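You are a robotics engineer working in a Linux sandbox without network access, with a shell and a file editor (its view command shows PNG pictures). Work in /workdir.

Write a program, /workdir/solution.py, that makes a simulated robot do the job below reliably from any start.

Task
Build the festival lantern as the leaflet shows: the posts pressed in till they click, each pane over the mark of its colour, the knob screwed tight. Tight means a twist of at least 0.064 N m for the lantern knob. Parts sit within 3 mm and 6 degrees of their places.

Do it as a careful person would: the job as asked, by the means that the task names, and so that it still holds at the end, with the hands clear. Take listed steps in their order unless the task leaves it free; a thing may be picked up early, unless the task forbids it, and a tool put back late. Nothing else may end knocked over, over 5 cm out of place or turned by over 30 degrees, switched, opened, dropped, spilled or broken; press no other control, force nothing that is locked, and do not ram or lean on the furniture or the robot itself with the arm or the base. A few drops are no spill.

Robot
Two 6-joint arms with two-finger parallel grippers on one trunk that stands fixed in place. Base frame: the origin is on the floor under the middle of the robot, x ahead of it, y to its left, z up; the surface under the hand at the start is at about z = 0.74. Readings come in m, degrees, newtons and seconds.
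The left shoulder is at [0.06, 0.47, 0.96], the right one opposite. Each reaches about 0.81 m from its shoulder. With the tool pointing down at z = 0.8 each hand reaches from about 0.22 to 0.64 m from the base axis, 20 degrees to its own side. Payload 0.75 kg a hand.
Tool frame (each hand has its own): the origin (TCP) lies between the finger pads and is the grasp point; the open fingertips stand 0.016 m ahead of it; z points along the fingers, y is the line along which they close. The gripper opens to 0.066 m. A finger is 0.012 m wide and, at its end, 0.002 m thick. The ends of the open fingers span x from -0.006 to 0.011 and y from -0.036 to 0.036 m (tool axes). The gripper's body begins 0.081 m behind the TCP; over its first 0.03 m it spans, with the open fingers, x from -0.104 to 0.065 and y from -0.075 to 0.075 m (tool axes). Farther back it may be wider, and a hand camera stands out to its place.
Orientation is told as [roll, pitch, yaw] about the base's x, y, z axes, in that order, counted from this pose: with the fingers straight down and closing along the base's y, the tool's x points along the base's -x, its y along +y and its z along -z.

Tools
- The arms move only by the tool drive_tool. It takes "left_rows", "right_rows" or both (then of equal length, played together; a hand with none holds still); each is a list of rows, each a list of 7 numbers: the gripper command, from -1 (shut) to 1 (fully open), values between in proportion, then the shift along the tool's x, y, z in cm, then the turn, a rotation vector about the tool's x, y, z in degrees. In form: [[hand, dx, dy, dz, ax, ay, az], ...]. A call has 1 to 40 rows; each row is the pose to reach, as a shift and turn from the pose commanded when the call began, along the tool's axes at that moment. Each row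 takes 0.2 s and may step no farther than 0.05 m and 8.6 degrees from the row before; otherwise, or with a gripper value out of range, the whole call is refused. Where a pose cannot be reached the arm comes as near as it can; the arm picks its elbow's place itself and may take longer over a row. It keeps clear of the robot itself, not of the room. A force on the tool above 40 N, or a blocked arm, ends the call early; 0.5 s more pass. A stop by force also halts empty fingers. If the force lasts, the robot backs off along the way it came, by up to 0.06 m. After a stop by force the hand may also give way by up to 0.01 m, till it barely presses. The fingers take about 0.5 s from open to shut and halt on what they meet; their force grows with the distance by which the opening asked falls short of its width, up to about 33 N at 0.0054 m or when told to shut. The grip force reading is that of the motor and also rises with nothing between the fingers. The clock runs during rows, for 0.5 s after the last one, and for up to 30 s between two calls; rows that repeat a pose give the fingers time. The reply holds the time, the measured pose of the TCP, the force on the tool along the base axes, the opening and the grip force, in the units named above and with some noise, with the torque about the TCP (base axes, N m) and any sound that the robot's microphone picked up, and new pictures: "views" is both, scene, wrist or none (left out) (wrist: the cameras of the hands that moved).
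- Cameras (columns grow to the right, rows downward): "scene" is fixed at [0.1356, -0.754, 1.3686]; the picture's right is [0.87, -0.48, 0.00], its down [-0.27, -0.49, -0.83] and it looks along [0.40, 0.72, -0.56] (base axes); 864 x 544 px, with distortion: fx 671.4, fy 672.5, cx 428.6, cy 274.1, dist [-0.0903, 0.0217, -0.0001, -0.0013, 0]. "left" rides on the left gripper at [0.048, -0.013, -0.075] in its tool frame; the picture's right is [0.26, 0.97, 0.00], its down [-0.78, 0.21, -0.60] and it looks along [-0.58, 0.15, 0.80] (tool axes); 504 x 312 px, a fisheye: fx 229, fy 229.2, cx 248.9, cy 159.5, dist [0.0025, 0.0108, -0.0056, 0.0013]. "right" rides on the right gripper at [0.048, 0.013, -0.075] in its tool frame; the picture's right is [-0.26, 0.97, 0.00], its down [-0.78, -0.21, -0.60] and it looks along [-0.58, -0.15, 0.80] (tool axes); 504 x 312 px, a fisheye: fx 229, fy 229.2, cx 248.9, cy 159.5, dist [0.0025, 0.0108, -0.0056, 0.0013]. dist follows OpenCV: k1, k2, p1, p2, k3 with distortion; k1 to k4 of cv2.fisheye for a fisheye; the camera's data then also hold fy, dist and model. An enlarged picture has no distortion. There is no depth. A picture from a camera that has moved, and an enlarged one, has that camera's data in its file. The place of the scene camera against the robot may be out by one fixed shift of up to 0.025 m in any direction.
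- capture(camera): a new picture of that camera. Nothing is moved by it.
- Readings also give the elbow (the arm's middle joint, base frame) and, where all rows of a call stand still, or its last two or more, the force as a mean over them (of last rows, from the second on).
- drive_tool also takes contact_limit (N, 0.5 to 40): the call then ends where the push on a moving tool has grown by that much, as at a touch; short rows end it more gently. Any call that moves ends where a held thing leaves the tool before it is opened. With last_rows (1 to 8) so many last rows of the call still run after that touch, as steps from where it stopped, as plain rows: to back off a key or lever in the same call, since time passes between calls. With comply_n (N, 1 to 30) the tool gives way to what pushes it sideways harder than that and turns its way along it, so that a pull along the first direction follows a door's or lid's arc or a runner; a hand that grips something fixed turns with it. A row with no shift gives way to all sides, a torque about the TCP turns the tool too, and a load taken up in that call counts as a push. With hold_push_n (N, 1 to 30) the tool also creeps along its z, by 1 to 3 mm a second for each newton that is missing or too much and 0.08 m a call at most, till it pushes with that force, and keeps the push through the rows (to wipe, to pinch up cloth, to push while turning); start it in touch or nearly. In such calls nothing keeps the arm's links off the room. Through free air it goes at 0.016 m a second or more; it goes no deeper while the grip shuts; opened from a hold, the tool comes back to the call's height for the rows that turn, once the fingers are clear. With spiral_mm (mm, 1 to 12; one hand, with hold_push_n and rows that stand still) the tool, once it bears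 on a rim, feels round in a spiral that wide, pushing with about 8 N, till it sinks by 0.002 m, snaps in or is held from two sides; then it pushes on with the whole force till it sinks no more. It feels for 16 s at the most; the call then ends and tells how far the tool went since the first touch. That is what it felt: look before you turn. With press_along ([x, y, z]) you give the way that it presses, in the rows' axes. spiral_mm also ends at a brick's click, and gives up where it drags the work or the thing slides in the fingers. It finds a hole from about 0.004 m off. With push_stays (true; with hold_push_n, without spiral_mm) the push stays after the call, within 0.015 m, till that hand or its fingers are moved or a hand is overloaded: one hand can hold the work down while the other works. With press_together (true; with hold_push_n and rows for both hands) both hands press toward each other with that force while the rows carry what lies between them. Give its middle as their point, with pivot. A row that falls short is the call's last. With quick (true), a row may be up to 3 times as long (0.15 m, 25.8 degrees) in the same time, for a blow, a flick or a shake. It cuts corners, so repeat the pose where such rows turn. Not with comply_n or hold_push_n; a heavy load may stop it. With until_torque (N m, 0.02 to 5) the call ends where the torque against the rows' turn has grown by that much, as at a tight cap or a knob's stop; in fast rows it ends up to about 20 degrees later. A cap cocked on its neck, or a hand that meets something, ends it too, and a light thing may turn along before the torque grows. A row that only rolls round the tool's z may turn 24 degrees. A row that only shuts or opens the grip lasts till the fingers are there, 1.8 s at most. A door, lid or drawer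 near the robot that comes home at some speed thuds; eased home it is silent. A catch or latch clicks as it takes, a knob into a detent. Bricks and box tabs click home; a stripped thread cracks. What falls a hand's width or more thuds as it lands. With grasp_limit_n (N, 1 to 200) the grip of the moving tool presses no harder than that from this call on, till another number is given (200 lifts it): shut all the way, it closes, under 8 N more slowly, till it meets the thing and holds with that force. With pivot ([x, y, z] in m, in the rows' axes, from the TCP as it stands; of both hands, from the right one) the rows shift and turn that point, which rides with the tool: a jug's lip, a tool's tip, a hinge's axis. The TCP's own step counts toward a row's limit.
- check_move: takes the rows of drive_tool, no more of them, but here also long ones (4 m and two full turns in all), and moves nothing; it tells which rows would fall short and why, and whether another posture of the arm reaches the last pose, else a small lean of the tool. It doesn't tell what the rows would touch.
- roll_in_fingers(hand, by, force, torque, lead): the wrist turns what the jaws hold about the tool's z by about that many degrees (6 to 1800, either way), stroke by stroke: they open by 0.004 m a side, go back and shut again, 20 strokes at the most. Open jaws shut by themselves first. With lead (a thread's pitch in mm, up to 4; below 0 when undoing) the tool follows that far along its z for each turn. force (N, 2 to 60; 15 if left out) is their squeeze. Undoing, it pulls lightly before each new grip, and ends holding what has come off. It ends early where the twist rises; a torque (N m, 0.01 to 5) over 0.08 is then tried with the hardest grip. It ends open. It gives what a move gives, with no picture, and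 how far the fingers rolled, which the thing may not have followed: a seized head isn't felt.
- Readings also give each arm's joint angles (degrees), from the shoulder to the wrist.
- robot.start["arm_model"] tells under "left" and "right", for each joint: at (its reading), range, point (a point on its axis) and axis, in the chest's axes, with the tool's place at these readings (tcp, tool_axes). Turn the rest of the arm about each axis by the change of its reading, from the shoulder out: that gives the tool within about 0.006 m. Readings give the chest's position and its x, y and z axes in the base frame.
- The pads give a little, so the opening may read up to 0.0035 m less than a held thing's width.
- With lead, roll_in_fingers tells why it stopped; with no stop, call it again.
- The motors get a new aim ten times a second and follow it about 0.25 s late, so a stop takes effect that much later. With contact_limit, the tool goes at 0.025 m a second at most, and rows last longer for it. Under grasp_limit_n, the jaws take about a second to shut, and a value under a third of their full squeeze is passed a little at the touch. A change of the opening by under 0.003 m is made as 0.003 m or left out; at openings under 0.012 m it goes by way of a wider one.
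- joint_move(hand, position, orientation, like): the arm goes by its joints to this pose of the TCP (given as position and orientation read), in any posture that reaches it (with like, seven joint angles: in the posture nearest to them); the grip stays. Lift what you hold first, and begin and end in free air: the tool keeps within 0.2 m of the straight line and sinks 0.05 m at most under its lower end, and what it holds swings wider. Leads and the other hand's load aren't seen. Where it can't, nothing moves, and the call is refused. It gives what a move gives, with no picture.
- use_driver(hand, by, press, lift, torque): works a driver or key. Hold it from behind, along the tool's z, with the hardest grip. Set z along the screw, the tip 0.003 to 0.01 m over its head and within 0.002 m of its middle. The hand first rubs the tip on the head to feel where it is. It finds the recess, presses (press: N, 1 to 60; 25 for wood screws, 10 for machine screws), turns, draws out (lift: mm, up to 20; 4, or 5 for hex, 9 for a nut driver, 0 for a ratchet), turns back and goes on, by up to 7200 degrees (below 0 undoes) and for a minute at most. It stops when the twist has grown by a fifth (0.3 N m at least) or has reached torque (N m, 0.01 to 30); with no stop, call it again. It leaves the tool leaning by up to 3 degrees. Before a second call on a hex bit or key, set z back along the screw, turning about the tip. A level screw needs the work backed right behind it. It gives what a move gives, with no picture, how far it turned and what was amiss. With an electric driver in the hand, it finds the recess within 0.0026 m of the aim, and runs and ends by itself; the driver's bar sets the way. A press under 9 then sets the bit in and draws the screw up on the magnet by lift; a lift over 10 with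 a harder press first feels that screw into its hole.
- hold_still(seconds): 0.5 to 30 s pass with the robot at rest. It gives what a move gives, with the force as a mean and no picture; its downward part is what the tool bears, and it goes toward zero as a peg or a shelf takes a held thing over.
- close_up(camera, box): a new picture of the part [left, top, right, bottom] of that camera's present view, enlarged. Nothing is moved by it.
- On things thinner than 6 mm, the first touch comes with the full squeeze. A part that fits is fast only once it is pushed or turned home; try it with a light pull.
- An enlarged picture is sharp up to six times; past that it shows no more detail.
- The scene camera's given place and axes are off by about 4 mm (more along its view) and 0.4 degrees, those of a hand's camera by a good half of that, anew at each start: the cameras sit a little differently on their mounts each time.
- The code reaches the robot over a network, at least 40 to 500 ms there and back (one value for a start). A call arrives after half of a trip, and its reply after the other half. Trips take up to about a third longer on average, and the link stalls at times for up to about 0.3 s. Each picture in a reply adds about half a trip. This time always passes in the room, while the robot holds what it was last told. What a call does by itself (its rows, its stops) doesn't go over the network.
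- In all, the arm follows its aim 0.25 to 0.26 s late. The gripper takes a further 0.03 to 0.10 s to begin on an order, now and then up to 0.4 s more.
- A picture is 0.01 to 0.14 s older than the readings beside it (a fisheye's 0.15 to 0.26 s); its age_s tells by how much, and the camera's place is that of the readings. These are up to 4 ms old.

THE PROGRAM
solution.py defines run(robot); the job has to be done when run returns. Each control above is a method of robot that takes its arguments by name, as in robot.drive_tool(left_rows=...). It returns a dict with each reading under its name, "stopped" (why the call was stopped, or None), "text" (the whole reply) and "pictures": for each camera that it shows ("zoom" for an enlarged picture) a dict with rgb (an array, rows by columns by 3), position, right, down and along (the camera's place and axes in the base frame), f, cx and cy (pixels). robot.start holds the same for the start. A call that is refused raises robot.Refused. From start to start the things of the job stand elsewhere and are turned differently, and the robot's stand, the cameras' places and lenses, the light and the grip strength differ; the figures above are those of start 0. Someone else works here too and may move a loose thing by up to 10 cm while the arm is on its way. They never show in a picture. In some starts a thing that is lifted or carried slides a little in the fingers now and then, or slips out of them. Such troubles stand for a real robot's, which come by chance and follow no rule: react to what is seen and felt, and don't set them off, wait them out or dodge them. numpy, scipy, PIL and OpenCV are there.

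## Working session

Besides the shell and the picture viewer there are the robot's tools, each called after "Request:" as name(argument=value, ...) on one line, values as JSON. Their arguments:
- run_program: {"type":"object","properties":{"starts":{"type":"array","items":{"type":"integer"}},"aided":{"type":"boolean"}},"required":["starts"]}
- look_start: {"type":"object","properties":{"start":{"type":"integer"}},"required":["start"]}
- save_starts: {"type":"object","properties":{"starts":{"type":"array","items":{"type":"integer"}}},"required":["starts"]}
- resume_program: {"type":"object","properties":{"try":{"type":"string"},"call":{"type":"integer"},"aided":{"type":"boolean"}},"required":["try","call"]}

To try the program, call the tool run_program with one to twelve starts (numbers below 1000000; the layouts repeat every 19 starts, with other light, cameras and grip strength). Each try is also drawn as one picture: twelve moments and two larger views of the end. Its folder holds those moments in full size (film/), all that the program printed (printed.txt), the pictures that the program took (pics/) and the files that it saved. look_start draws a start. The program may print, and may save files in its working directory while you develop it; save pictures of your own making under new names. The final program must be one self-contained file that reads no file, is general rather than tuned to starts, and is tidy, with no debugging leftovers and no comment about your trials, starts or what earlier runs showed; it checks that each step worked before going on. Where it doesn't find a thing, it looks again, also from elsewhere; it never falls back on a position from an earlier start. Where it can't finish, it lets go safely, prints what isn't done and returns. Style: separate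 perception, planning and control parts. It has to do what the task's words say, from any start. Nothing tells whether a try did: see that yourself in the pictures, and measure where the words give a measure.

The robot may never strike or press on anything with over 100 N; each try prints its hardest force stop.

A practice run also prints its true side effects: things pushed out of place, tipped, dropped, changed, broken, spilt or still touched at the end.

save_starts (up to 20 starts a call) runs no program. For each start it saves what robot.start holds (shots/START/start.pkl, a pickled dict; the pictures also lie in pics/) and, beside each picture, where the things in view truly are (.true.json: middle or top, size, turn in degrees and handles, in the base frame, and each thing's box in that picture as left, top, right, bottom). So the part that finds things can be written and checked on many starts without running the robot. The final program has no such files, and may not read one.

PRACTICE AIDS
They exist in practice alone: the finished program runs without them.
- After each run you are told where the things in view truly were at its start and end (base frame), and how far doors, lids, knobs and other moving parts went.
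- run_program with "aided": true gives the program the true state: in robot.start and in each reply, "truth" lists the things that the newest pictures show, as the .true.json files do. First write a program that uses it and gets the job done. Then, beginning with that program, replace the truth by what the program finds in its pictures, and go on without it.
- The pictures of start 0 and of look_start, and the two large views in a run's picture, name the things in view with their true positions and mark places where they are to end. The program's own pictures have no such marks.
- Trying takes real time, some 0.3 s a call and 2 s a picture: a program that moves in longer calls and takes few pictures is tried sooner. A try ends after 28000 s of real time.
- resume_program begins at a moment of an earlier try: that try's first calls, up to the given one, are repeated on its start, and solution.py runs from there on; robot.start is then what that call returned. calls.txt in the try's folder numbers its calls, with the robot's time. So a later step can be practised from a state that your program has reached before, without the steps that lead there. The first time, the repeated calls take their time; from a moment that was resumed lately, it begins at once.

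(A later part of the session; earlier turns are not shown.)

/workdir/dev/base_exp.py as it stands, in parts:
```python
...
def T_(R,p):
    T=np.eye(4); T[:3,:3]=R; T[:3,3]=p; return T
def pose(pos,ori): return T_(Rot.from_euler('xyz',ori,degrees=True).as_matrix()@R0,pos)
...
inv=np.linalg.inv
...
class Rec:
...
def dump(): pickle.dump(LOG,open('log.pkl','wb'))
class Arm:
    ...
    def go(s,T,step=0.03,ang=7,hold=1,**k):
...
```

```bash
cd /workdir; ls runs runs/*3_start0; cat runs/*3_start0/printed.txt | cut -c1-170
```

```text
runs:
002_start0
003_start0

runs/003_start0:
calls.txt
film
film.png
log.pkl
pics
printed.txt
solution.py
go [-0.1  1.1 -1.4  0.6  0.1 -0.1] 6.0
jm [ -2.1   1.7 -14.4   1.1   1.   -0.1] t: 6.9
left_position: [0.4179, 0.1017, 0.9456]
left_orientation: [1.1, 1.0, -0.1]
left_force: [-2.0, 2.0, -1.9]
left_ft_torque: [-0.01, -0.11, 0.0]
left_gripper_width: 0.066
left_grasp_force: 0.0
left_joint angles: [45.9, 34.8, 0.0, 60.4, -0.1, 86.3, 45.7]
left_elbow: [0.2131, 0.3118, 1.172]
right_position: [0.3002, -0.3492, 1.0487]
right_orientation: [0.5, 0.5, -0.1]
right_force: [3.6, 1.2, 1.7]
right_ft_torque: [-0.05, 0.02, 0.01]
right_gripper_width: 0.066
right_grasp_force: 0.0
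right_joint angles: [26.2, -16.8, 0.0, 109.9, 0.6, 87.2, 26.3]
right_elbow: [0.033, -0.483, 1.264]
chest position: [-0.0001, -0.0, 0.96]
chest axes: [[1.0, 0.0, 0.0], [0.0, 1.0, 0.0], [0.0, 0.0, 1.0]]
[-1.4  1.4 -5.5  0.5  0.3 -0. ]
0 1 [-1.4  1.7 -6.9] [0.6, 0.4, -0.1] [45.8, 35.0, 0.0, 64.4, -0.1, 81.4, 45.7] [-2.5, 3.3, -0.2] 8.9
0 2 [-1.   1.5 -7.6] [0.6, 0.5, -0.1] [45.8, 35.1, 0.0, 64.2, -0.1, 81.5, 45.7] [-3.5, 3.4, -1.0] 9.8
0 3 [-0.5  1.6 -8. ] [0.7, 0.5, -0.1] [45.7, 35.3, 0.0, 64.1, -0.1, 81.5, 45.6] [-4.0, 3.6, -1.1] 10.6
0 4 [ 1.1  2.3 -7.2] [0.7, 0.5, 0.0] [45.5, 35.3, 0.0, 63.8, -0.1, 81.7, 45.5] [-3.6, 4.0, -0.7] 11.4
0 6 [ 2.4  1.8 -7.9] [0.7, 0.5, 0.0] [45.5, 35.7, 0.0, 63.3, -0.1, 81.9, 45.4] [-4.5, 3.4, -1.4] 12.2
0 8 [ 5.1  1.6 -7.6] [0.7, 0.5, 0.0] [45.3, 36.2, 0.0, 62.5, -0.1, 82.3, 45.2] [-3.9, 4.1, -0.4] 13.0
0 10 [ 7.4  1.6 -7.9] [0.7, 0.5, 0.0] [45.1, 36.5, 0.0, 61.9, -0.1, 82.4, 45.0] [-3.6, 4.6, -0.9] 13.8
0 12 [ 8.6  1.1 -7.8] [0.7, 0.5, -0.1] [45.1, 36.8, 0.0, 61.3, -0.1, 82.7, 45.0] [-3.4, 3.9, -0.7] 14.6
0 13 [10.6  1.1 -7.6] [0.6, 0.5, 0.0] [44.9, 37.1, 0.0, 60.8, -0.1, 82.9, 44.8] [-4.2, 4.0, -1.2] 15.4
0 14 [10.7  1.1 -7.5] [0.6, 0.5, 0.0] [44.9, 37.1, 0.0, 60.8, -0.1, 82.9, 44.8] [-3.3, 4.5, -0.9] 16.2
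0 12 [10.7  1.  -7.5] [0.6, 0.5, 0.0] [44.9, 37.1, 0.0, 60.8, -0.1, 82.9, 44.8] [0.0, -0.5, -0.3] 17.1
0 10 [ 9.8  2.  -9.1] [0.8, 0.7, 0.0] [44.9, 37.1, 0.0, 61.1, -0.1, 82.9, 44.8] [3.4, -2.3, 0.5] 17.9
0 8 [  8.2   3.1 -12.8] [1.1, 1.0, -0.1] [44.9, 37.1, 0.0, 61.8, -0.1, 82.6, 44.8] [3.0, -3.2, 0.2] 18.7
0 6 [  5.8   2.3 -15.3] [1.3, 1.1, -0.1] [45.2, 37.1, 0.0, 62.2, -0.1, 82.4, 45.0] [2.6, -1.9, -0.7] 19.5
0 4 [  3.3   2.4 -17. ] [1.5, 1.4, -0.1] [45.4, 37.1, 0.0, 62.6, -0.1, 82.4, 45.3] [4.9, -3.9, -0.5] 20.3
0 2 [  1.8   2.1 -18.8] [1.7, 1.6, 0.0] [45.5, 37.1, 0.0, 63.0, -0.1, 82.3, 45.4] [4.8, -4.9, 0.5] 21.1
0 0 [ -0.2   2.6 -18.8] [1.8, 1.6, 0.0] [45.7, 36.8, 0.0, 63.5, -0.1, 82.1, 45.5] [4.3, -4.9, 0.0] 21.9
0 -2 [ -1.9   2.6 -18.8] [1.7, 1.6, -0.1] [45.8, 36.6, 0.0, 64.0, -0.1, 81.8, 45.7] [5.3, -4.8, -1.1] 22.8
0 -4 [ -4.    2.7 -19.2] [1.8, 1.6, 0.0] [45.9, 36.2, 0.0, 64.7, -0.1, 81.5, 45.8] [4.5, -5.4, -0.2] 23.6
0 -5 [ -4.6   2.7 -19.3] [1.8, 1.6, -0.1] [46.0, 36.1, 0.0, 65.0, -0.1, 81.4, 45.9] [3.8, -4.8, -0.4] 24.4
0 -6 [ -6.3   2.9 -19.2] [1.7, 1.5, -0.1] [46.1, 35.8, 0.0, 65.4, -0.1, 81.1, 46.0] [5.3, -4.8, 0.2] 25.2
0 0 [ -2.9   1.7 -13.8] [1.2, 1.1, 0.0] [45.9, 35.8, 0.0, 64.4, -0.1, 81.6, 45.9] [-1.3, 2.1, -1.1] 26.0
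1 1 [ -2.8   1.8 -13.5] [1.3, 1.1, 0.0] [45.9, 35.8, 0.0, 64.3, -0.1, 81.6, 45.8] [1.5, -0.5, 0.5] 26.8
1 2 [ -1.9   2.2 -13.5] [1.2, 1.1, 0.0] [45.8, 35.8, 0.0, 64.3, -0.1, 81.6, 45.7] [1.7, -0.8, 0.5] 27.6
1 3 [ -2.    3.2 -14.5] [1.4, 1.2, 0.0] [45.7, 35.8, 0.0, 64.5, -0.1, 81.5, 45.7] [2.1, -3.5, -0.1] 28.4
1 4 [ -2.2   4.4 -15.5] [1.5, 1.3, 0.0] [45.7, 35.8, 0.0, 64.8, -0.1, 81.5, 45.6] [3.8, -3.8, 0.5] 29.2
1 6 [ -2.1   6.6 -18.1] [1.7, 1.5, 0.0] [45.5, 35.7, 0.0, 65.3, -0.1, 81.3, 45.5] [4.2, -4.0, -0.5] 30.1
1 8 [ -2.1   8.6 -18.9] [1.7, 1.5, 0.0] [45.3, 35.5, 0.0, 65.9, -0.1, 80.9, 45.3] [5.2, -4.4, -0.1] 30.9
1 10 [ -2.5  10.7 -18.4] [1.7, 1.5, 0.0] [45.2, 35.1, 0.0, 66.5, -0.1, 80.8, 45.1] [5.4, -5.1, 0.0] 31.7
1 12 [ -2.5  13.  -18.8] [1.7, 1.6, 0.0] [45.0, 34.7, 0.0, 67.2, -0.1, 80.4, 44.9] [3.8, -4.3, 0.3] 32.5
1 13 [ -2.2  13.8 -19.1] [1.7, 1.6, 0.0] [44.9, 34.7, 0.0, 67.3, -0.1, 80.3, 44.8] [3.6, -4.5, -0.9] 33.3
1 14 [ -2.6  14.9 -18.4] [1.7, 1.6, 0.0] [44.8, 34.4, 0.0, 67.7, -0.1, 80.3, 44.8] [4.8, -3.8, 0.0] 34.2
1 12 [ -2.6  15.  -18.5] [1.7, 1.6, 0.0] [44.8, 34.4, 0.0, 67.7, -0.1, 80.3, 44.8] [1.8, -2.3, -1.0] 35.1
1 10 [ -2.1  14.6 -17.9] [1.6, 1.5, 0.0] [44.8, 34.4, 0.0, 67.6, -0.1, 80.3, 44.8] [-0.4, 0.0, -1.7] 35.9
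1 8 [ -1.8  11.4 -13.3] [1.3, 1.1, -0.1] [45.1, 34.4, 0.0, 66.7, -0.1, 80.6, 44.9] [-1.3, 1.7, -0.8] 36.9
1 6 [ -2.2   9.5 -11.4] [1.1, 1.0, -0.1] [45.3, 34.4, 0.0, 66.4, -0.1, 80.8, 45.1] [-2.9, 2.9, -2.2] 37.7
1 4 [-1.9  7.4 -8.7] [0.9, 0.7, -0.1] [45.4, 34.4, 0.0, 65.8, -0.1, 81.0, 45.3] [-2.3, 3.5, -0.9] 38.5
1 2 [-1.3  5.4 -7.9] [0.8, 0.6, 0.0] [45.5, 34.6, 0.0, 65.2, -0.1, 81.2, 45.5] [-2.7, 3.4, -0.7] 39.3
1 0 [-1.6  3.  -7.7] [0.8, 0.6, -0.1] [45.7, 35.0, 0.0, 64.6, -0.1, 81.5, 45.6] [-3.3, 4.0, -1.1] 40.1
1 -2 [-1.3  1.1 -7.1] [0.8, 0.6, -0.1] [45.8, 35.3, 0.0, 63.9, -0.1, 81.8, 45.7] [-3.6, 4.1, -0.8] 41.0
1 -4 [-1.1 -0.7 -7.8] [0.8, 0.7, -0.1] [46.0, 35.6, 0.0, 63.4, -0.1, 82.0, 45.8] [-3.7, 3.7, -0.8] 41.8
1 -5 [-1.4 -0.8 -7.6] [0.8, 0.7, -0.1] [46.0, 35.6, 0.0, 63.4, -0.1, 82.1, 45.9] [-4.7, 2.8, -0.5] 42.6
1 -6 [-1.1 -2.5 -7.7] [0.8, 0.7, -0.1] [46.1, 36.0, 0.0, 62.8, -0.1, 82.3, 46.0] [-3.7, 3.8, -0.5] 43.4
1 0 [ -2.2   0.2 -12.1] [1.2, 1.0, 0.0] [46.0, 36.0, 0.0, 63.6, -0.1, 82.0, 45.9] [2.6, -3.1, 0.6] 44.2
2 1 [ -2.2   1.2 -12.9] [1.3, 1.2, 0.0] [45.9, 36.0, 0.0, 63.8, -0.1, 82.0, 45.8] [2.3, -3.1, 0.9] 45.2
2 2 [ -2.2   1.2 -12.9] [1.3, 1.2, 0.0] [45.9, 36.0, 0.0, 63.8, -0.1, 82.0, 45.8] [1.7, -2.0, 0.3] 46.0
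2 3 [ -2.4   1.4 -12.8] [1.4, 1.2, 0.0] [45.9, 36.0, 0.0, 63.8, -0.1, 82.1, 45.8] [0.4, -0.8, -1.8] 46.9
2 4 [ -2.7   1.7 -12.8] [1.5, 1.3, 0.0] [45.9, 36.0, 0.0, 63.8, -0.1, 82.2, 45.8] [0.2, -0.6, -1.1] 47.7
2 6 [ -3.    2.1 -11.7] [1.6, 1.4, 0.0] [45.9, 36.0, 0.0, 63.6, -0.1, 82.6, 45.8] [-1.1, 1.3, -1.8] 48.5
2 8 [ -3.1   2.3 -10.8] [1.7, 1.5, 0.0] [45.9, 36.0, 0.0, 63.5, -0.1, 82.9, 45.8] [-0.3, 1.1, -1.7] 49.3
2 10 [ -3.6   2.6 -10.3] [1.8, 1.6, 0.0] [45.9, 36.0, 0.0, 63.4, -0.1, 83.1, 45.8] [-1.0, 0.2, -1.8] 50.1
2 12 [-2.8  2.1 -7.2] [1.7, 1.5, 0.0] [45.9, 35.9, 0.0, 62.8, -0.1, 83.6, 45.8] [-0.6, 0.9, -2.7] 51.1
2 13 [-3.1  2.4 -7.2] [1.8, 1.6, 0.0] [45.9, 36.0, 0.0, 62.8, -0.1, 83.7, 45.8] [-0.7, 0.4, -1.5] 51.9
2 14 [-3.4  2.5 -7.3] [1.9, 1.7, 0.0] [45.9, 36.0, 0.0, 62.8, -0.1, 83.8, 45.8] [0.2, 0.7, -2.8] 52.7
2 12 [-3.3  2.4 -7.2] [1.8, 1.7, 0.0] [45.9, 35.9, 0.0, 62.8, -0.1, 83.8, 45.8] [-0.1, -0.3, -1.2] 53.5
2 10 [-3.   2.1 -7.2] [1.8, 1.6, 0.0] [45.9, 36.0, 0.0, 62.8, -0.1, 83.7, 45.8] [0.5, -0.5, -0.2] 54.3
2 8 [-1.8  1.2 -7.2] [1.4, 1.3, 0.0] [45.9, 36.0, 0.0, 62.7, -0.1, 83.2, 45.8] [3.7, -3.6, 0.5] 55.1
2 6 [-1.1  0.6 -7.4] [1.3, 1.1, 0.0] [45.9, 36.0, 0.0, 62.8, -0.1, 82.9, 45.8] [3.0, -3.5, -0.1] 55.9
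2 4 [-1.3  0.8 -9.4] [1.3, 1.1, 0.0] [45.9, 36.0, 0.0, 63.1, -0.1, 82.6, 45.8] [3.5, -3.2, 0.5] 56.8
2 2 [ -1.7   1.  -11. ] [1.3, 1.1, 0.0] [45.9, 36.0, 0.0, 63.5, -0.1, 82.3, 45.8] [3.4, -3.0, 0.4] 57.6
2 0 [ -1.3   0.8 -11.6] [1.2, 1.0, 0.0] [45.9, 36.0, 0.0, 63.6, -0.1, 82.0, 45.8] [3.0, -2.8, 0.6] 58.4
2 -2 [ -1.6   0.6 -13.4] [1.1, 1.0, 0.0] [45.9, 36.0, 0.0, 64.0, -0.1, 81.6, 45.8] [3.6, -3.0, 0.4] 59.2
2 -4 [ -1.7   1.1 -15.1] [1.1, 0.9, 0.0] [45.9, 36.0, 0.0, 64.3, -0.1, 81.2, 45.8] [1.7, -2.4, 0.2] 60.0
2 -5 [ -1.6   1.2 -16.1] [1.1, 1.0, 0.0] [45.9, 36.0, 0.0, 64.4, -0.1, 81.1, 45.8] [2.3, -1.2, 0.8] 60.9
2 -6 [ -1.3   0.9 -16.1] [1.0, 0.9, 0.0] [45.9, 36.0, 0.0, 64.4, -0.1, 81.0, 45.8] [1.8, -1.6, 0.8] 61.7
2 0 [ -2.7   2.2 -16.4] [1.4, 1.2, 0.0] [45.9, 36.0, 0.0, 64.5, -0.1, 81.4, 45.8] [-0.2, 0.6, -2.3] 62.5
rot 0 1 [ -1.9   3.1 -13.1] [1.8, 1.1, -0.1] [45.9, 36.0, 0.0, 63.9, -0.4, 82.3, 45.8] [-3.1, 2.4, -1.4] 63.3
rot 0 2 [-1.7  3.3 -7.8] [2.6, 0.7, -0.1] [46.2, 36.0, 0.0, 62.8, -1.3, 83.6, 46.2] [-3.5, 3.5, -1.3] 64.1
rot 0 3 [-1.6  2.9 -7.4] [3.6, 0.8, -0.1] [46.4, 36.8, 0.0, 61.4, -1.9, 85.0, 46.5] [-4.1, 3.8, -1.1] 64.9
rot 0 4 [-1.1  2.9 -7.7] [4.5, 0.9, -0.1] [46.5, 37.4, 0.0, 60.5, -2.4, 86.1, 46.6] [-3.7, 4.5, -1.2] 65.7
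rot 0 5 [-1.7  2.5 -8.3] [5.8, 0.8, -0.1] [47.0, 38.2, 0.0, 59.2, -3.3, 87.5, 47.1] [-3.3, 3.2, -0.8] 66.5
rot 0 4 [ -1.6   1.1 -10. ] [5.3, 0.7, -0.1] [47.0, 38.2, 0.0, 59.5, -3.0, 86.7, 47.1] [1.8, -1.7, 1.0] 67.4
rot 0 3 [ -1.4   1.3 -14.3] [4.7, 1.3, -0.1] [46.7, 38.2, 0.0, 60.3, -2.2, 85.8, 46.7] [3.1, -4.7, 1.0] 68.2
rot 0 2 [ -1.5   1.4 -19.7] [3.9, 1.4, -0.1] [46.4, 38.0, 0.0, 61.7, -1.6, 84.1, 46.5] [4.6, -4.7, 0.1] 69.0
rot 0 1 [ -1.6   1.  -19. ] [3.2, 1.4, -0.1] [46.3, 37.6, 0.0, 62.2, -1.1, 83.5, 46.3] [4.9, -5.0, 0.1] 69.8
rot 0 0 [ -1.5   1.8 -19.3] [2.0, 1.7, 0.0] [45.8, 36.9, 0.0, 63.4, -0.1, 82.3, 45.7] [5.1, -4.6, -0.1] 70.6
rot 0 -1 [ -1.7   1.1 -19.4] [0.8, 1.6, 0.0] [45.6, 36.3, 0.0, 64.6, 0.6, 80.9, 45.5] [5.2, -3.9, -0.4] 71.4
rot 0 -2 [ -1.9   1.5 -18.9] [-0.1, 1.6, 0.0] [45.4, 35.6, 0.0, 65.5, 1.2, 79.9, 45.1] [4.1, -4.5, 0.3] 72.3
rot 0 0 [ -2.6   3.4 -12.8] [1.2, 1.3, 0.0] [45.7, 35.5, 0.0, 64.6, 0.1, 81.6, 45.6] [-2.1, 2.5, -1.3] 73.2
rot 1 1 [-2.9  1.8 -9.3] [0.8, 1.6, 0.0] [45.7, 35.5, 0.0, 64.0, 0.6, 82.2, 45.5] [-3.7, 3.3, -0.7] 74.0
rot 1 2 [-2.3  2.5 -8.2] [0.8, 2.7, 0.1] [45.3, 36.2, 0.0, 62.6, 1.4, 83.7, 45.1] [-3.5, 3.2, -0.5] 74.8
rot 1 3 [-2.9  1.6 -8. ] [0.8, 3.7, 0.1] [45.0, 36.8, 0.0, 61.5, 2.1, 84.9, 44.8] [-4.3, 3.7, -1.0] 75.6
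rot 1 4 [-3.1  1.5 -7.3] [0.9, 4.3, 0.0] [45.0, 37.1, 0.0, 60.8, 2.5, 85.8, 44.7] [-3.1, 3.5, -1.2] 76.4
rot 1 5 [-2.5  1.5 -7.8] [1.1, 5.6, 0.2] [44.6, 38.1, 0.0, 59.2, 3.2, 87.4, 44.4] [-4.1, 3.6, -0.4] 77.2
rot 1 4 [ -0.8   2.  -12. ] [1.1, 5.0, 0.2] [44.6, 38.2, 0.0, 59.9, 2.8, 86.3, 44.4] [3.3, -2.2, 0.1] 78.0
rot 1 3 [ -1.2   1.7 -15.2] [1.4, 4.6, 0.1] [44.9, 38.2, 0.0, 60.5, 2.3, 85.6, 44.6] [4.0, -3.8, -0.1] 79.1
rot 1 2 [ -1.1   2.  -19. ] [1.6, 3.7, 0.1] [45.1, 37.9, 0.0, 61.7, 1.6, 84.2, 44.9] [4.3, -5.5, 0.0] 79.9
rot 1 1 [ -0.9   2.1 -19.1] [1.8, 2.8, 0.1] [45.4, 37.5, 0.0, 62.5, 0.8, 83.4, 45.2] [5.1, -5.0, 0.3] 80.7
rot 1 0 [ -1.2   2.1 -19.3] [1.5, 1.9, 0.1] [45.6, 36.7, 0.0, 63.8, 0.4, 82.0, 45.5] [5.0, -4.5, 0.1] 81.5
rot 1 -1 [ -1.7   1.9 -19.9] [1.6, 0.9, 0.0] [45.9, 36.3, 0.0, 64.6, -0.4, 81.0, 46.0] [5.2, -4.3, 0.8] 82.3
rot 1 -2 [ -0.8   2.3 -18.8] [1.8, -0.2, 0.0] [46.2, 35.8, 0.0, 65.3, -1.3, 80.1, 46.3] [4.3, -4.9, 0.3] 83.1
rot 1 0 [ -2.9   2.1 -15.4] [1.4, 1.0, -0.1] [45.9, 35.8, 0.0, 64.7, -0.2, 81.3, 45.9] [-0.9, 1.5, -1.1] 84.0
rot 2 1 [ -2.7   2.  -13.2] [1.3, 1.1, 0.6] [45.9, 35.7, 0.0, 64.3, 0.0, 81.7, 46.4] [-1.6, 2.7, -1.6] 84.9
rot 2 2 [ -2.6   2.2 -13.2] [1.3, 1.1, 1.9] [45.9, 35.7, 0.0, 64.3, 0.0, 81.7, 47.7] [-2.4, 1.5, -1.0] 85.7
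rot 2 3 [ -2.6   2.2 -12.8] [1.3, 1.1, 2.7] [45.9, 35.8, 0.0, 64.2, 0.0, 81.8, 48.5] [-2.1, 2.4, 0.2] 86.5
rot 2 4 [ -2.5   2.  -12.6] [1.4, 1.1, 3.8] [45.8, 35.7, 0.0, 64.1, 0.0, 81.9, 49.5] [-2.4, 2.4, -1.4] 87.3
rot 2 5 [ -2.5   2.  -12.5] [1.4, 1.1, 4.6] [45.8, 35.7, 0.0, 64.1, 0.0, 81.9, 50.4] [-2.2, 3.0, -2.5] 88.2
rot 2 4 [ -2.5   2.  -12.5] [1.4, 1.1, 4.2] [45.8, 35.8, 0.0, 64.1, 0.0, 81.9, 50.0] [-1.6, 2.7, -1.0] 89.0
rot 2 3 [ -2.5   2.  -12.5] [1.4, 1.1, 3.3] [45.8, 35.8, 0.0, 64.1, 0.0, 81.9, 49.1] [-1.5, 1.9, -0.1] 89.8
rot 2 2 [ -2.5   2.  -12.5] [1.3, 1.1, 2.1] [45.8, 35.8, 0.0, 64.1, 0.0, 81.9, 47.9] [-1.5, 2.1, -0.5] 90.6
rot 2 1 [ -2.5   2.  -12.5] [1.3, 1.2, 1.2] [45.8, 35.8, 0.0, 64.1, 0.0, 81.9, 46.9] [-1.9, 2.0, -0.3] 91.4
rot 2 0 [ -2.5   2.  -12.5] [1.3, 1.2, 0.3] [45.8, 35.8, 0.0, 64.1, 0.0, 81.9, 46.0] [-2.2, 2.5, -0.6] 92.2
rot 2 -1 [ -2.5   2.  -12.5] [1.3, 1.2, -0.6] [45.8, 35.8, 0.0, 64.1, 0.0, 81.9, 45.2] [-1.5, 1.4, -1.1] 93.0
rot 2 -2 [ -2.5   2.  -12.5] [1.3, 1.2, -1.9] [45.8, 35.8, 0.0, 64.1, 0.0, 81.9, 43.9] [-2.1, 1.7, -1.3] 93.8
rot 2 0 [ -2.5   2.  -12.5] [1.3, 1.2, -0.1] [45.8, 35.8, 0.0, 64.1, 0.0, 81.9, 45.7] [0.8, 0.1, 0.7] 94.6
```

```bash
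cd /workdir/dev && cat > kin.py <<'EOF'
import numpy as np, cv2
from scipy.spatial.transform import Rotation as Rot
IDX=[0,1,3,4,5,6]
class Kin:
    def __init__(s,start,side):
        m=start['arm_model'][side]
        C=np.array(start['chest axes']).T; c=np.array(start['chest position'])
        s.q0=np.radians(np.array(m['at'])[IDX]); s.ax=np.array(m['axis'])[IDX]@C.T; s.ax/=np.linalg.norm(s.ax,axis=1)[:,None]
        s.pt=np.array(m['point'])[IDX]@C.T+c
        s.lim=np.radians(np.array(m['range'])[IDX])
        s.T0=np.eye(4); s.T0[:3,:3]=Rot.from_matrix(C@np.array(m['tool_axes']).T).as_matrix(); s.T0[:3,3]=C@np.array(m['tcp'])+c
    def fk(s,q,jac=False):
        M=np.eye(4); A=[];P=[]
        for a,p,d in zip(s.ax,s.pt,q-s.q0):
            A.append(M[:3,:3]@a); P.append(M[:3,:3]@p+M[:3,3])
            R=cv2.Rodrigues(a*d)[0]; E=np.eye(4); E[:3,:3]=R; E[:3,3]=p-R@p; M=M@E
        T=M@s.T0
        if not jac: return T
        A=np.array(A);P=np.array(P)
        return T,np.vstack([np.cross(A,T[:3,3]-P).T,A.T])
    def ik(s,T,q):
        q=q.copy()
        for _ in range(50):
            F,J=s.fk(q,True)
            e=np.r_[T[:3,3]-F[:3,3],cv2.Rodrigues(T[:3,:3]@F[:3,:3].T)[0].ravel()]
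            if np.abs(e).max()<1e-7: break
            d=np.linalg.solve(J.T@J+1e-8*np.eye(6),J.T@e); q+=d*min(1,0.3/np.abs(d).max())
        return q
EOF
cat > an1.py <<'EOF'
import pickle,sys
from base_exp import *
from kin import *
import matplotlib; matplotlib.use('Agg'); import matplotlib.pyplot as plt
L=pickle.load(open(sys.argv[1],'rb')); st=L[0][2]; K=Kin(st,'left')
C=[];Q=[];Qr=[];TAU=[]
for n,k,r in L[1:]:
    if r.get('side')!='left': continue
    q=np.radians(np.array(r['left_joint angles'])[IDX])
    T=pose(r['left_position'],r['left_orientation'])
    Q.append(K.ik(T,q)); Qr.append(q); C.append(K.ik(r['cmd'],q))
    J=K.fk(q,True)[1]; TAU.append(J.T@np.r_[r['left_force'],r['left_ft_torque']])
C,Q,Qr=map(np.degrees,(C,Q,Qr)); TAU=np.array(TAU)
print('ik-read',(Q-Qr).mean(0).round(2),(Q-Qr).std(0).round(3))
fig,a=plt.subplots(6,2,figsize=(14,11))
for j in range(6):
    a[j,0].plot(Q[:,j]-C[:,j],'.-'); a[j,0].twinx().plot(C[:,j],'r',lw=.5); a[j,0].grid()
    a[j,1].plot(Q[:,j]-C[:,j],TAU[:,j],'.'); a[j,1].grid()
plt.tight_layout(); plt.savefig('../tmp/a.png',dpi=80)
EOF
python3 an1.py ../runs/003_start0/log.pkl
```

```text
Traceback (most recent call last):
  File "/workdir/dev/an1.py", line 4, in <module>
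    import matplotlib; matplotlib.use('Agg'); import matplotlib.pyplot as plt
    ^^^^^^^^^^^^^^^^^
ModuleNotFoundError: No module named 'matplotlib'
```

```bash
cd /workdir/dev && pip list 2>/dev/null | head -40; cat > plot.py <<'EOF'
import numpy as np, cv2
COL=[(200,0,0),(0,0,220),(0,150,0),(0,140,220),(160,0,160),(120,120,0)]
def panel(series,title='',w=600,h=170,lines=True):
    im=np.full((h,w,3),255,np.uint8)
    xs=np.concatenate([np.asarray(s[0],float) for s in series]); ys=np.concatenate([np.asarray(s[1],float) for s in series])
    x0,x1,y0,y1=np.nanmin(xs),np.nanmax(xs)+1e-9,np.nanmin(ys),np.nanmax(ys)+1e-9
    f=lambda x,y:(int(50+(x-x0)/(x1-x0)*(w-60)),int(h-18-(y-y0)/(y1-y0)*(h-34)))
    for y in np.linspace(y0,y1,5):
        cv2.line(im,f(x0,y),f(x1,y),(225,225,225)); cv2.putText(im,f'{y:.3g}',(1,f(x0,y)[1]+4),0,.35,(0,0,0))
    for x in np.linspace(x0,x1,6): cv2.putText(im,f'{x:.3g}',(f(x,y0)[0]-12,h-4),0,.35,(0,0,0))
    for s,c in zip(series,COL*3):
        P=[f(x,y) for x,y in zip(*s) if np.isfinite(y)]
        for p in P: cv2.circle(im,p,2,c,-1)
        if lines: cv2.polylines(im,[np.array(P,np.int32)],False,c)
    cv2.putText(im,title,(55,11),0,.4,(0,0,0)); return im
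def grid(rows,path): cv2.imwrite(path,np.vstack([np.hstack(r) for r in rows]))
EOF
sed -i '/matplotlib/d; /^fig/,$d' an1.py; cat >> an1.py <<'EOF'
from plot import *
n=np.arange(len(Q))
grid([[panel([(n,Q[:,j]-C[:,j])],f'q-c j{j}'),panel([(n,C[:,j])],'c',w=400),panel([(Q[:,j]-C[:,j],TAU[:,j])],'tau vs e',w=300,lines=False)] for j in range(6)],'../tmp/a.png')
EOF
python3 an1.py ../runs/003_start0/log.pkl
```

```text
ik-read [-0.02 -0.01 -0.01  0.01  0.01  0.01] [0.036 0.048 0.066 0.044 0.052 0.047]
```

View /workdir/tmp/a.png

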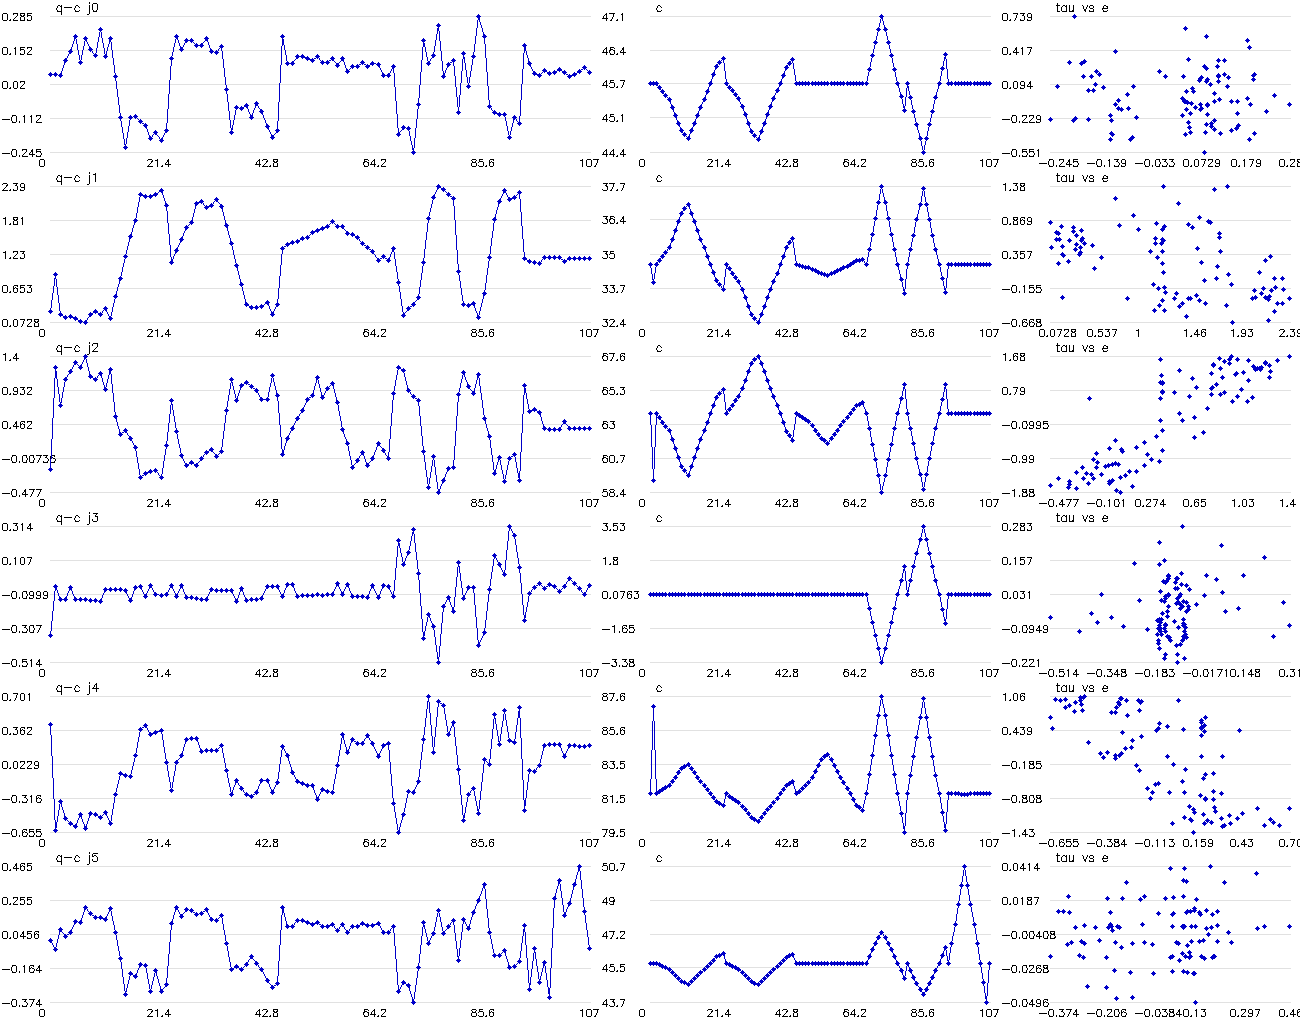

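```bash
cd /workdir/dev && cat >> base_exp.py <<'EOF'
CAM={'left':([0.048,-0.013,-0.075],[[0.26,0.97,0],[-0.78,0.21,-0.6],[-0.58,0.15,0.8]]),'right':([0.048,0.013,-0.075],[[-0.26,0.97,0],[-0.78,-0.21,-0.6],[-0.58,-0.15,0.8]])}
def camT(p): return T_(np.array([p['right'],p['down'],p['along']]).T,p['position'])
def zoom(robot,arm,pts,margin=10):
    p0=robot.start['pictures'][arm.side]
    X=inv(pose(robot.start[arm.side+'_position'],robot.start[arm.side+'_orientation']))@camT(p0)
    W=inv(arm.read@X); P=np.asarray(pts)@W[:3,:3].T+W[:3,3]
    uv=cv2.fisheye.projectPoints(P[None],np.zeros(3),np.zeros(3),np.array([[p0['f'],0,p0['cx']],[0,p0['fy'],p0['cy']],[0,0,1]]),np.array(p0['dist']))[0][0]
    lo=np.maximum(uv.min(0)-margin,0); hi=np.minimum(uv.max(0)+margin,[504,312])
    box=[int(lo[0]),int(lo[1]),int(hi[0]),int(hi[1])]
    try: r=robot.close_up(camera=arm.side,box=box)
    except Exception as e: print('zoom fail',box,e); return
    p=r['pictures']['zoom']; print(robot.n,box,p['f'],p['cx'],p['cy'],p['rgb'].shape)
    return p
def ringpts(c,r,zs): return [[c[0]+r*np.cos(a),c[1]+r*np.sin(a),z] for a in np.arange(12)*np.pi/6 for z in zs]
EOF
cat > e2.py <<'EOF'
def run(robot):
    robot=Rec(robot)
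    L=Arm(robot,'left'); R=Arm(robot,'right')
    B=np.array([0.466,0.046,0.762])
    R.go(pose([0.3,-0.35,1.05],[0,0,0]))
    for d,o in [((0,0,.16),(0,0,0)),((0.06,0,.14),(0,0,0)),((-0.06,0,.14),(0,0,0)),((0,0.06,.14),(0,0,-45)),((0,-0.06,.14),(0,0,-90)),((0,0,.14),(0,0,60)),((0,0,.08),(0,0,0)),((-0.03,0,.12),(0,20,0)),((0.03,0,.2),(0,-20,0))]:
        L.go(pose(B+d,o),hold=2); zoom(robot,L,ringpts(B,0.09,[.762]),15)
    L.go(pose([0.46,0.05,0.98],[0,0,0]))
    L.go(pose([0.465,0.25,0.93],[0,0,0]),hold=2,views='wrist'); zoom(robot,L,ringpts([0.465,0.25],0.015,[.875,.76]),12); zoom(robot,L,ringpts([0.419,0.25],0.012,[.875,.86]),8)
    L.go(pose([0.42,0.25,0.92],[0,0,90]),hold=2,views='wrist'); zoom(robot,L,ringpts([0.419,0.25],0.015,[.875,.76]),12)
    L.go(pose([0.42,0.37,0.90],[0,0,90]),hold=2,views='wrist'); zoom(robot,L,ringpts([0.422,0.371],0.03,[.85,.76]),12)
    L.go(pose([0.35,0.4,1.0],[0,0,0]))
    for d,o in [((0,0,.16),(0,0,0)),((0.06,0,.14),(0,0,0)),((-0.06,0,.14),(0,0,45)),((0,0,.2),(0,0,90))]:
        R.go(pose(B+d,o),hold=2); zoom(robot,R,ringpts(B,0.09,[.762]),15)
    R.go(pose([0.412,-0.24,0.88],[0,0,0]),hold=2,views='wrist'); zoom(robot,R,ringpts([0.412,-0.24],0.085,[.762]),12)
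    R.go(pose([0.555,-0.152,0.87],[0,0,0]),hold=2,views='wrist'); zoom(robot,R,ringpts([0.555,-0.152],0.025,[.745,.80]),15)
    R.go(pose([0.556,-0.291,0.87],[0,0,0]),hold=2,views='wrist'); zoom(robot,R,ringpts([0.556,-0.291],0.045,[.745,.80]),15)
    R.go(pose([0.524,-0.389,0.84],[0,0,0]),hold=2,views='wrist'); zoom(robot,R,ringpts([0.524,-0.389],0.02,[.745,.77]),15)
    dump()
EOF
cat base_exp.py e2.py > ../solution.py
```

```text
(no output)
```

Request:
run_program(starts=[0])

```text
start 0: the program ran to its end; ended at 61 s after 44 calls; force stops 0; side effects: none; picture: runs/004_start0/film.png
truly, at the start (base frame, m): lantern base middle [0.466, 0.046, 0.751], turned -140.0 degrees; electric candle middle [0.555, -0.152, 0.773], turned -90.0 degrees; pink lantern pane middle [0.514, 0.369, 0.796], turned -92.0 degrees; orange lantern pane middle [0.376, 0.373, 0.796], turned -92.0 degrees; teal lantern pane middle [0.56, 0.367, 0.796], turned -92.0 degrees; pink lantern pane middle [0.606, 0.366, 0.796], turned -92.0 degrees; orange lantern pane middle [0.468, 0.37, 0.796], turned -92.0 degrees; teal lantern pane middle [0.422, 0.371, 0.796], turned -92.0 degrees; lantern crown ring middle [0.412, -0.24, 0.757], turned -90.0 degrees; lantern dome middle [0.556, -0.291, 0.776], turned 67.0 degrees; lantern post middle [0.373, 0.253, 0.81], turned -92.0 degrees; lantern post middle [0.419, 0.251, 0.81], turned -92.0 degrees; lantern post middle [0.465, 0.25, 0.81], turned -92.0 degrees; lantern post middle [0.511, 0.249, 0.81], turned -92.0 degrees; lantern post middle [0.557, 0.247, 0.81], turned -92.0 degrees; lantern post middle [0.603, 0.246, 0.81], turned -92.0 degrees
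truly, at the end (base frame, m): lantern base middle [0.466, 0.046, 0.751], turned -140.0 degrees; electric candle middle [0.555, -0.152, 0.773], turned -90.0 degrees; pink lantern pane middle [0.514, 0.369, 0.796], turned -92.0 degrees; orange lantern pane middle [0.376, 0.373, 0.796], turned -92.0 degrees; teal lantern pane middle [0.56, 0.367, 0.796], turned -92.0 degrees; pink lantern pane middle [0.606, 0.366, 0.796], turned -92.0 degrees; orange lantern pane middle [0.468, 0.37, 0.796], turned -92.0 degrees; teal lantern pane middle [0.422, 0.371, 0.796], turned -92.0 degrees; lantern crown ring middle [0.412, -0.24, 0.757], turned -90.0 degrees; lantern dome middle [0.556, -0.291, 0.776], turned 67.0 degrees; lantern post middle [0.373, 0.253, 0.81], turned -92.0 degrees; lantern post middle [0.419, 0.251, 0.81], turned -92.0 degrees; lantern post middle [0.465, 0.25, 0.81], turned -92.0 degrees; lantern post middle [0.511, 0.249, 0.81], turned -92.0 degrees; lantern post middle [0.557, 0.247, 0.81], turned -92.0 degrees; lantern post middle [0.603, 0.246, 0.81], turned -92.0 degrees
3 [141, 0, 341, 148] 443.7 275.1 466.3 (504, 504, 3)
5 [142, 0, 341, 146] 446.3 273.7 469.2 (504, 504, 3)
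7 [128, 72, 302, 221] 583.0 358.9 293.0 (504, 504, 3)
9 [133, 46, 314, 211] 542.7 330.4 345.6 (504, 504, 3)
11 [213, 0, 406, 134] 415.7 78.5 491.0 (504, 504, 3)
13 [87, 0, 285, 150] 399.5 427.8 470.8 (504, 504, 3)
15 [105, 20, 325, 215] 404.2 343.6 360.6 (504, 504, 3)
17 [108, 93, 295, 266] 508.7 391.9 191.3 (504, 504, 3)
19 [148, 0, 331, 93] 491.5 281.5 547.6 (504, 504, 3)
22 [174, 86, 241, 192] 1022.0 449.3 352.6 (504, 504, 3)
23 [192, 87, 241, 140] 1880.2 531.1 646.6 (504, 504, 3)
25 [110, 2, 212, 80] 737.9 628.7 742.4 (504, 504, 3)
27 [86, 0, 214, 99] 545.6 589.7 614.7 (504, 504, 3)
30 [229, 0, 399, 147] 475.3 49.4 506.1 (504, 504, 3)
32 [229, 0, 399, 148] 475.3 49.4 505.0 (504, 504, 3)
34 [168, 110, 319, 235] 708.4 271.2 206.3 (504, 504, 3)
36 [134, 43, 274, 174] 693.7 420.2 440.9 (504, 504, 3)
38 [248, 40, 401, 187] 571.5 2.4 408.1 (504, 504, 3)
40 [295, 86, 381, 177] 1069.3 -218.7 406.8 (504, 504, 3)
42 [279, 74, 399, 197] 742.2 -98.8 351.5 (504, 504, 3)
44 [303, 106, 376, 180] 1289.3 -311.2 358.7 (504, 504, 3)
```

```bash
cd /workdir; cat > dev/mont.py <<'EOF'
import sys,glob,cv2,numpy as np,os
# mont.py out cols cell files...
out,cols,cell=sys.argv[1],int(sys.argv[2]),int(sys.argv[3]); fs=sys.argv[4:]
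ims=[]
for f in fs:
    im=cv2.imread(f); s=cell/max(im.shape[:2]); im=cv2.resize(im,None,fx=s,fy=s,interpolation=cv2.INTER_AREA if s<1 else cv2.INTER_CUBIC)
    cv2.putText(im,os.path.basename(f)[:-4],(3,14),0,.5,(0,255,0),1); ims.append(im)
rows=[]
for i in range(0,len(ims),cols):
    g=ims[i:i+cols]; h=max(a.shape[0] for a in g)
    r=np.hstack([np.pad(a,((0,h-a.shape[0]),(0,cell-a.shape[1]),(0,0))) for a in g]); rows.append(np.pad(r,((0,0),(0,cols*cell-r.shape[1]),(0,0))))
cv2.imwrite(out,np.vstack(rows))
EOF
ls runs/004_start0/pics/*.png | wc -l; python3 dev/mont.py tmp/a.png 6 300 $(ls runs/004_start0/pics/*.png | tail -n +4)
```

```text
31
```

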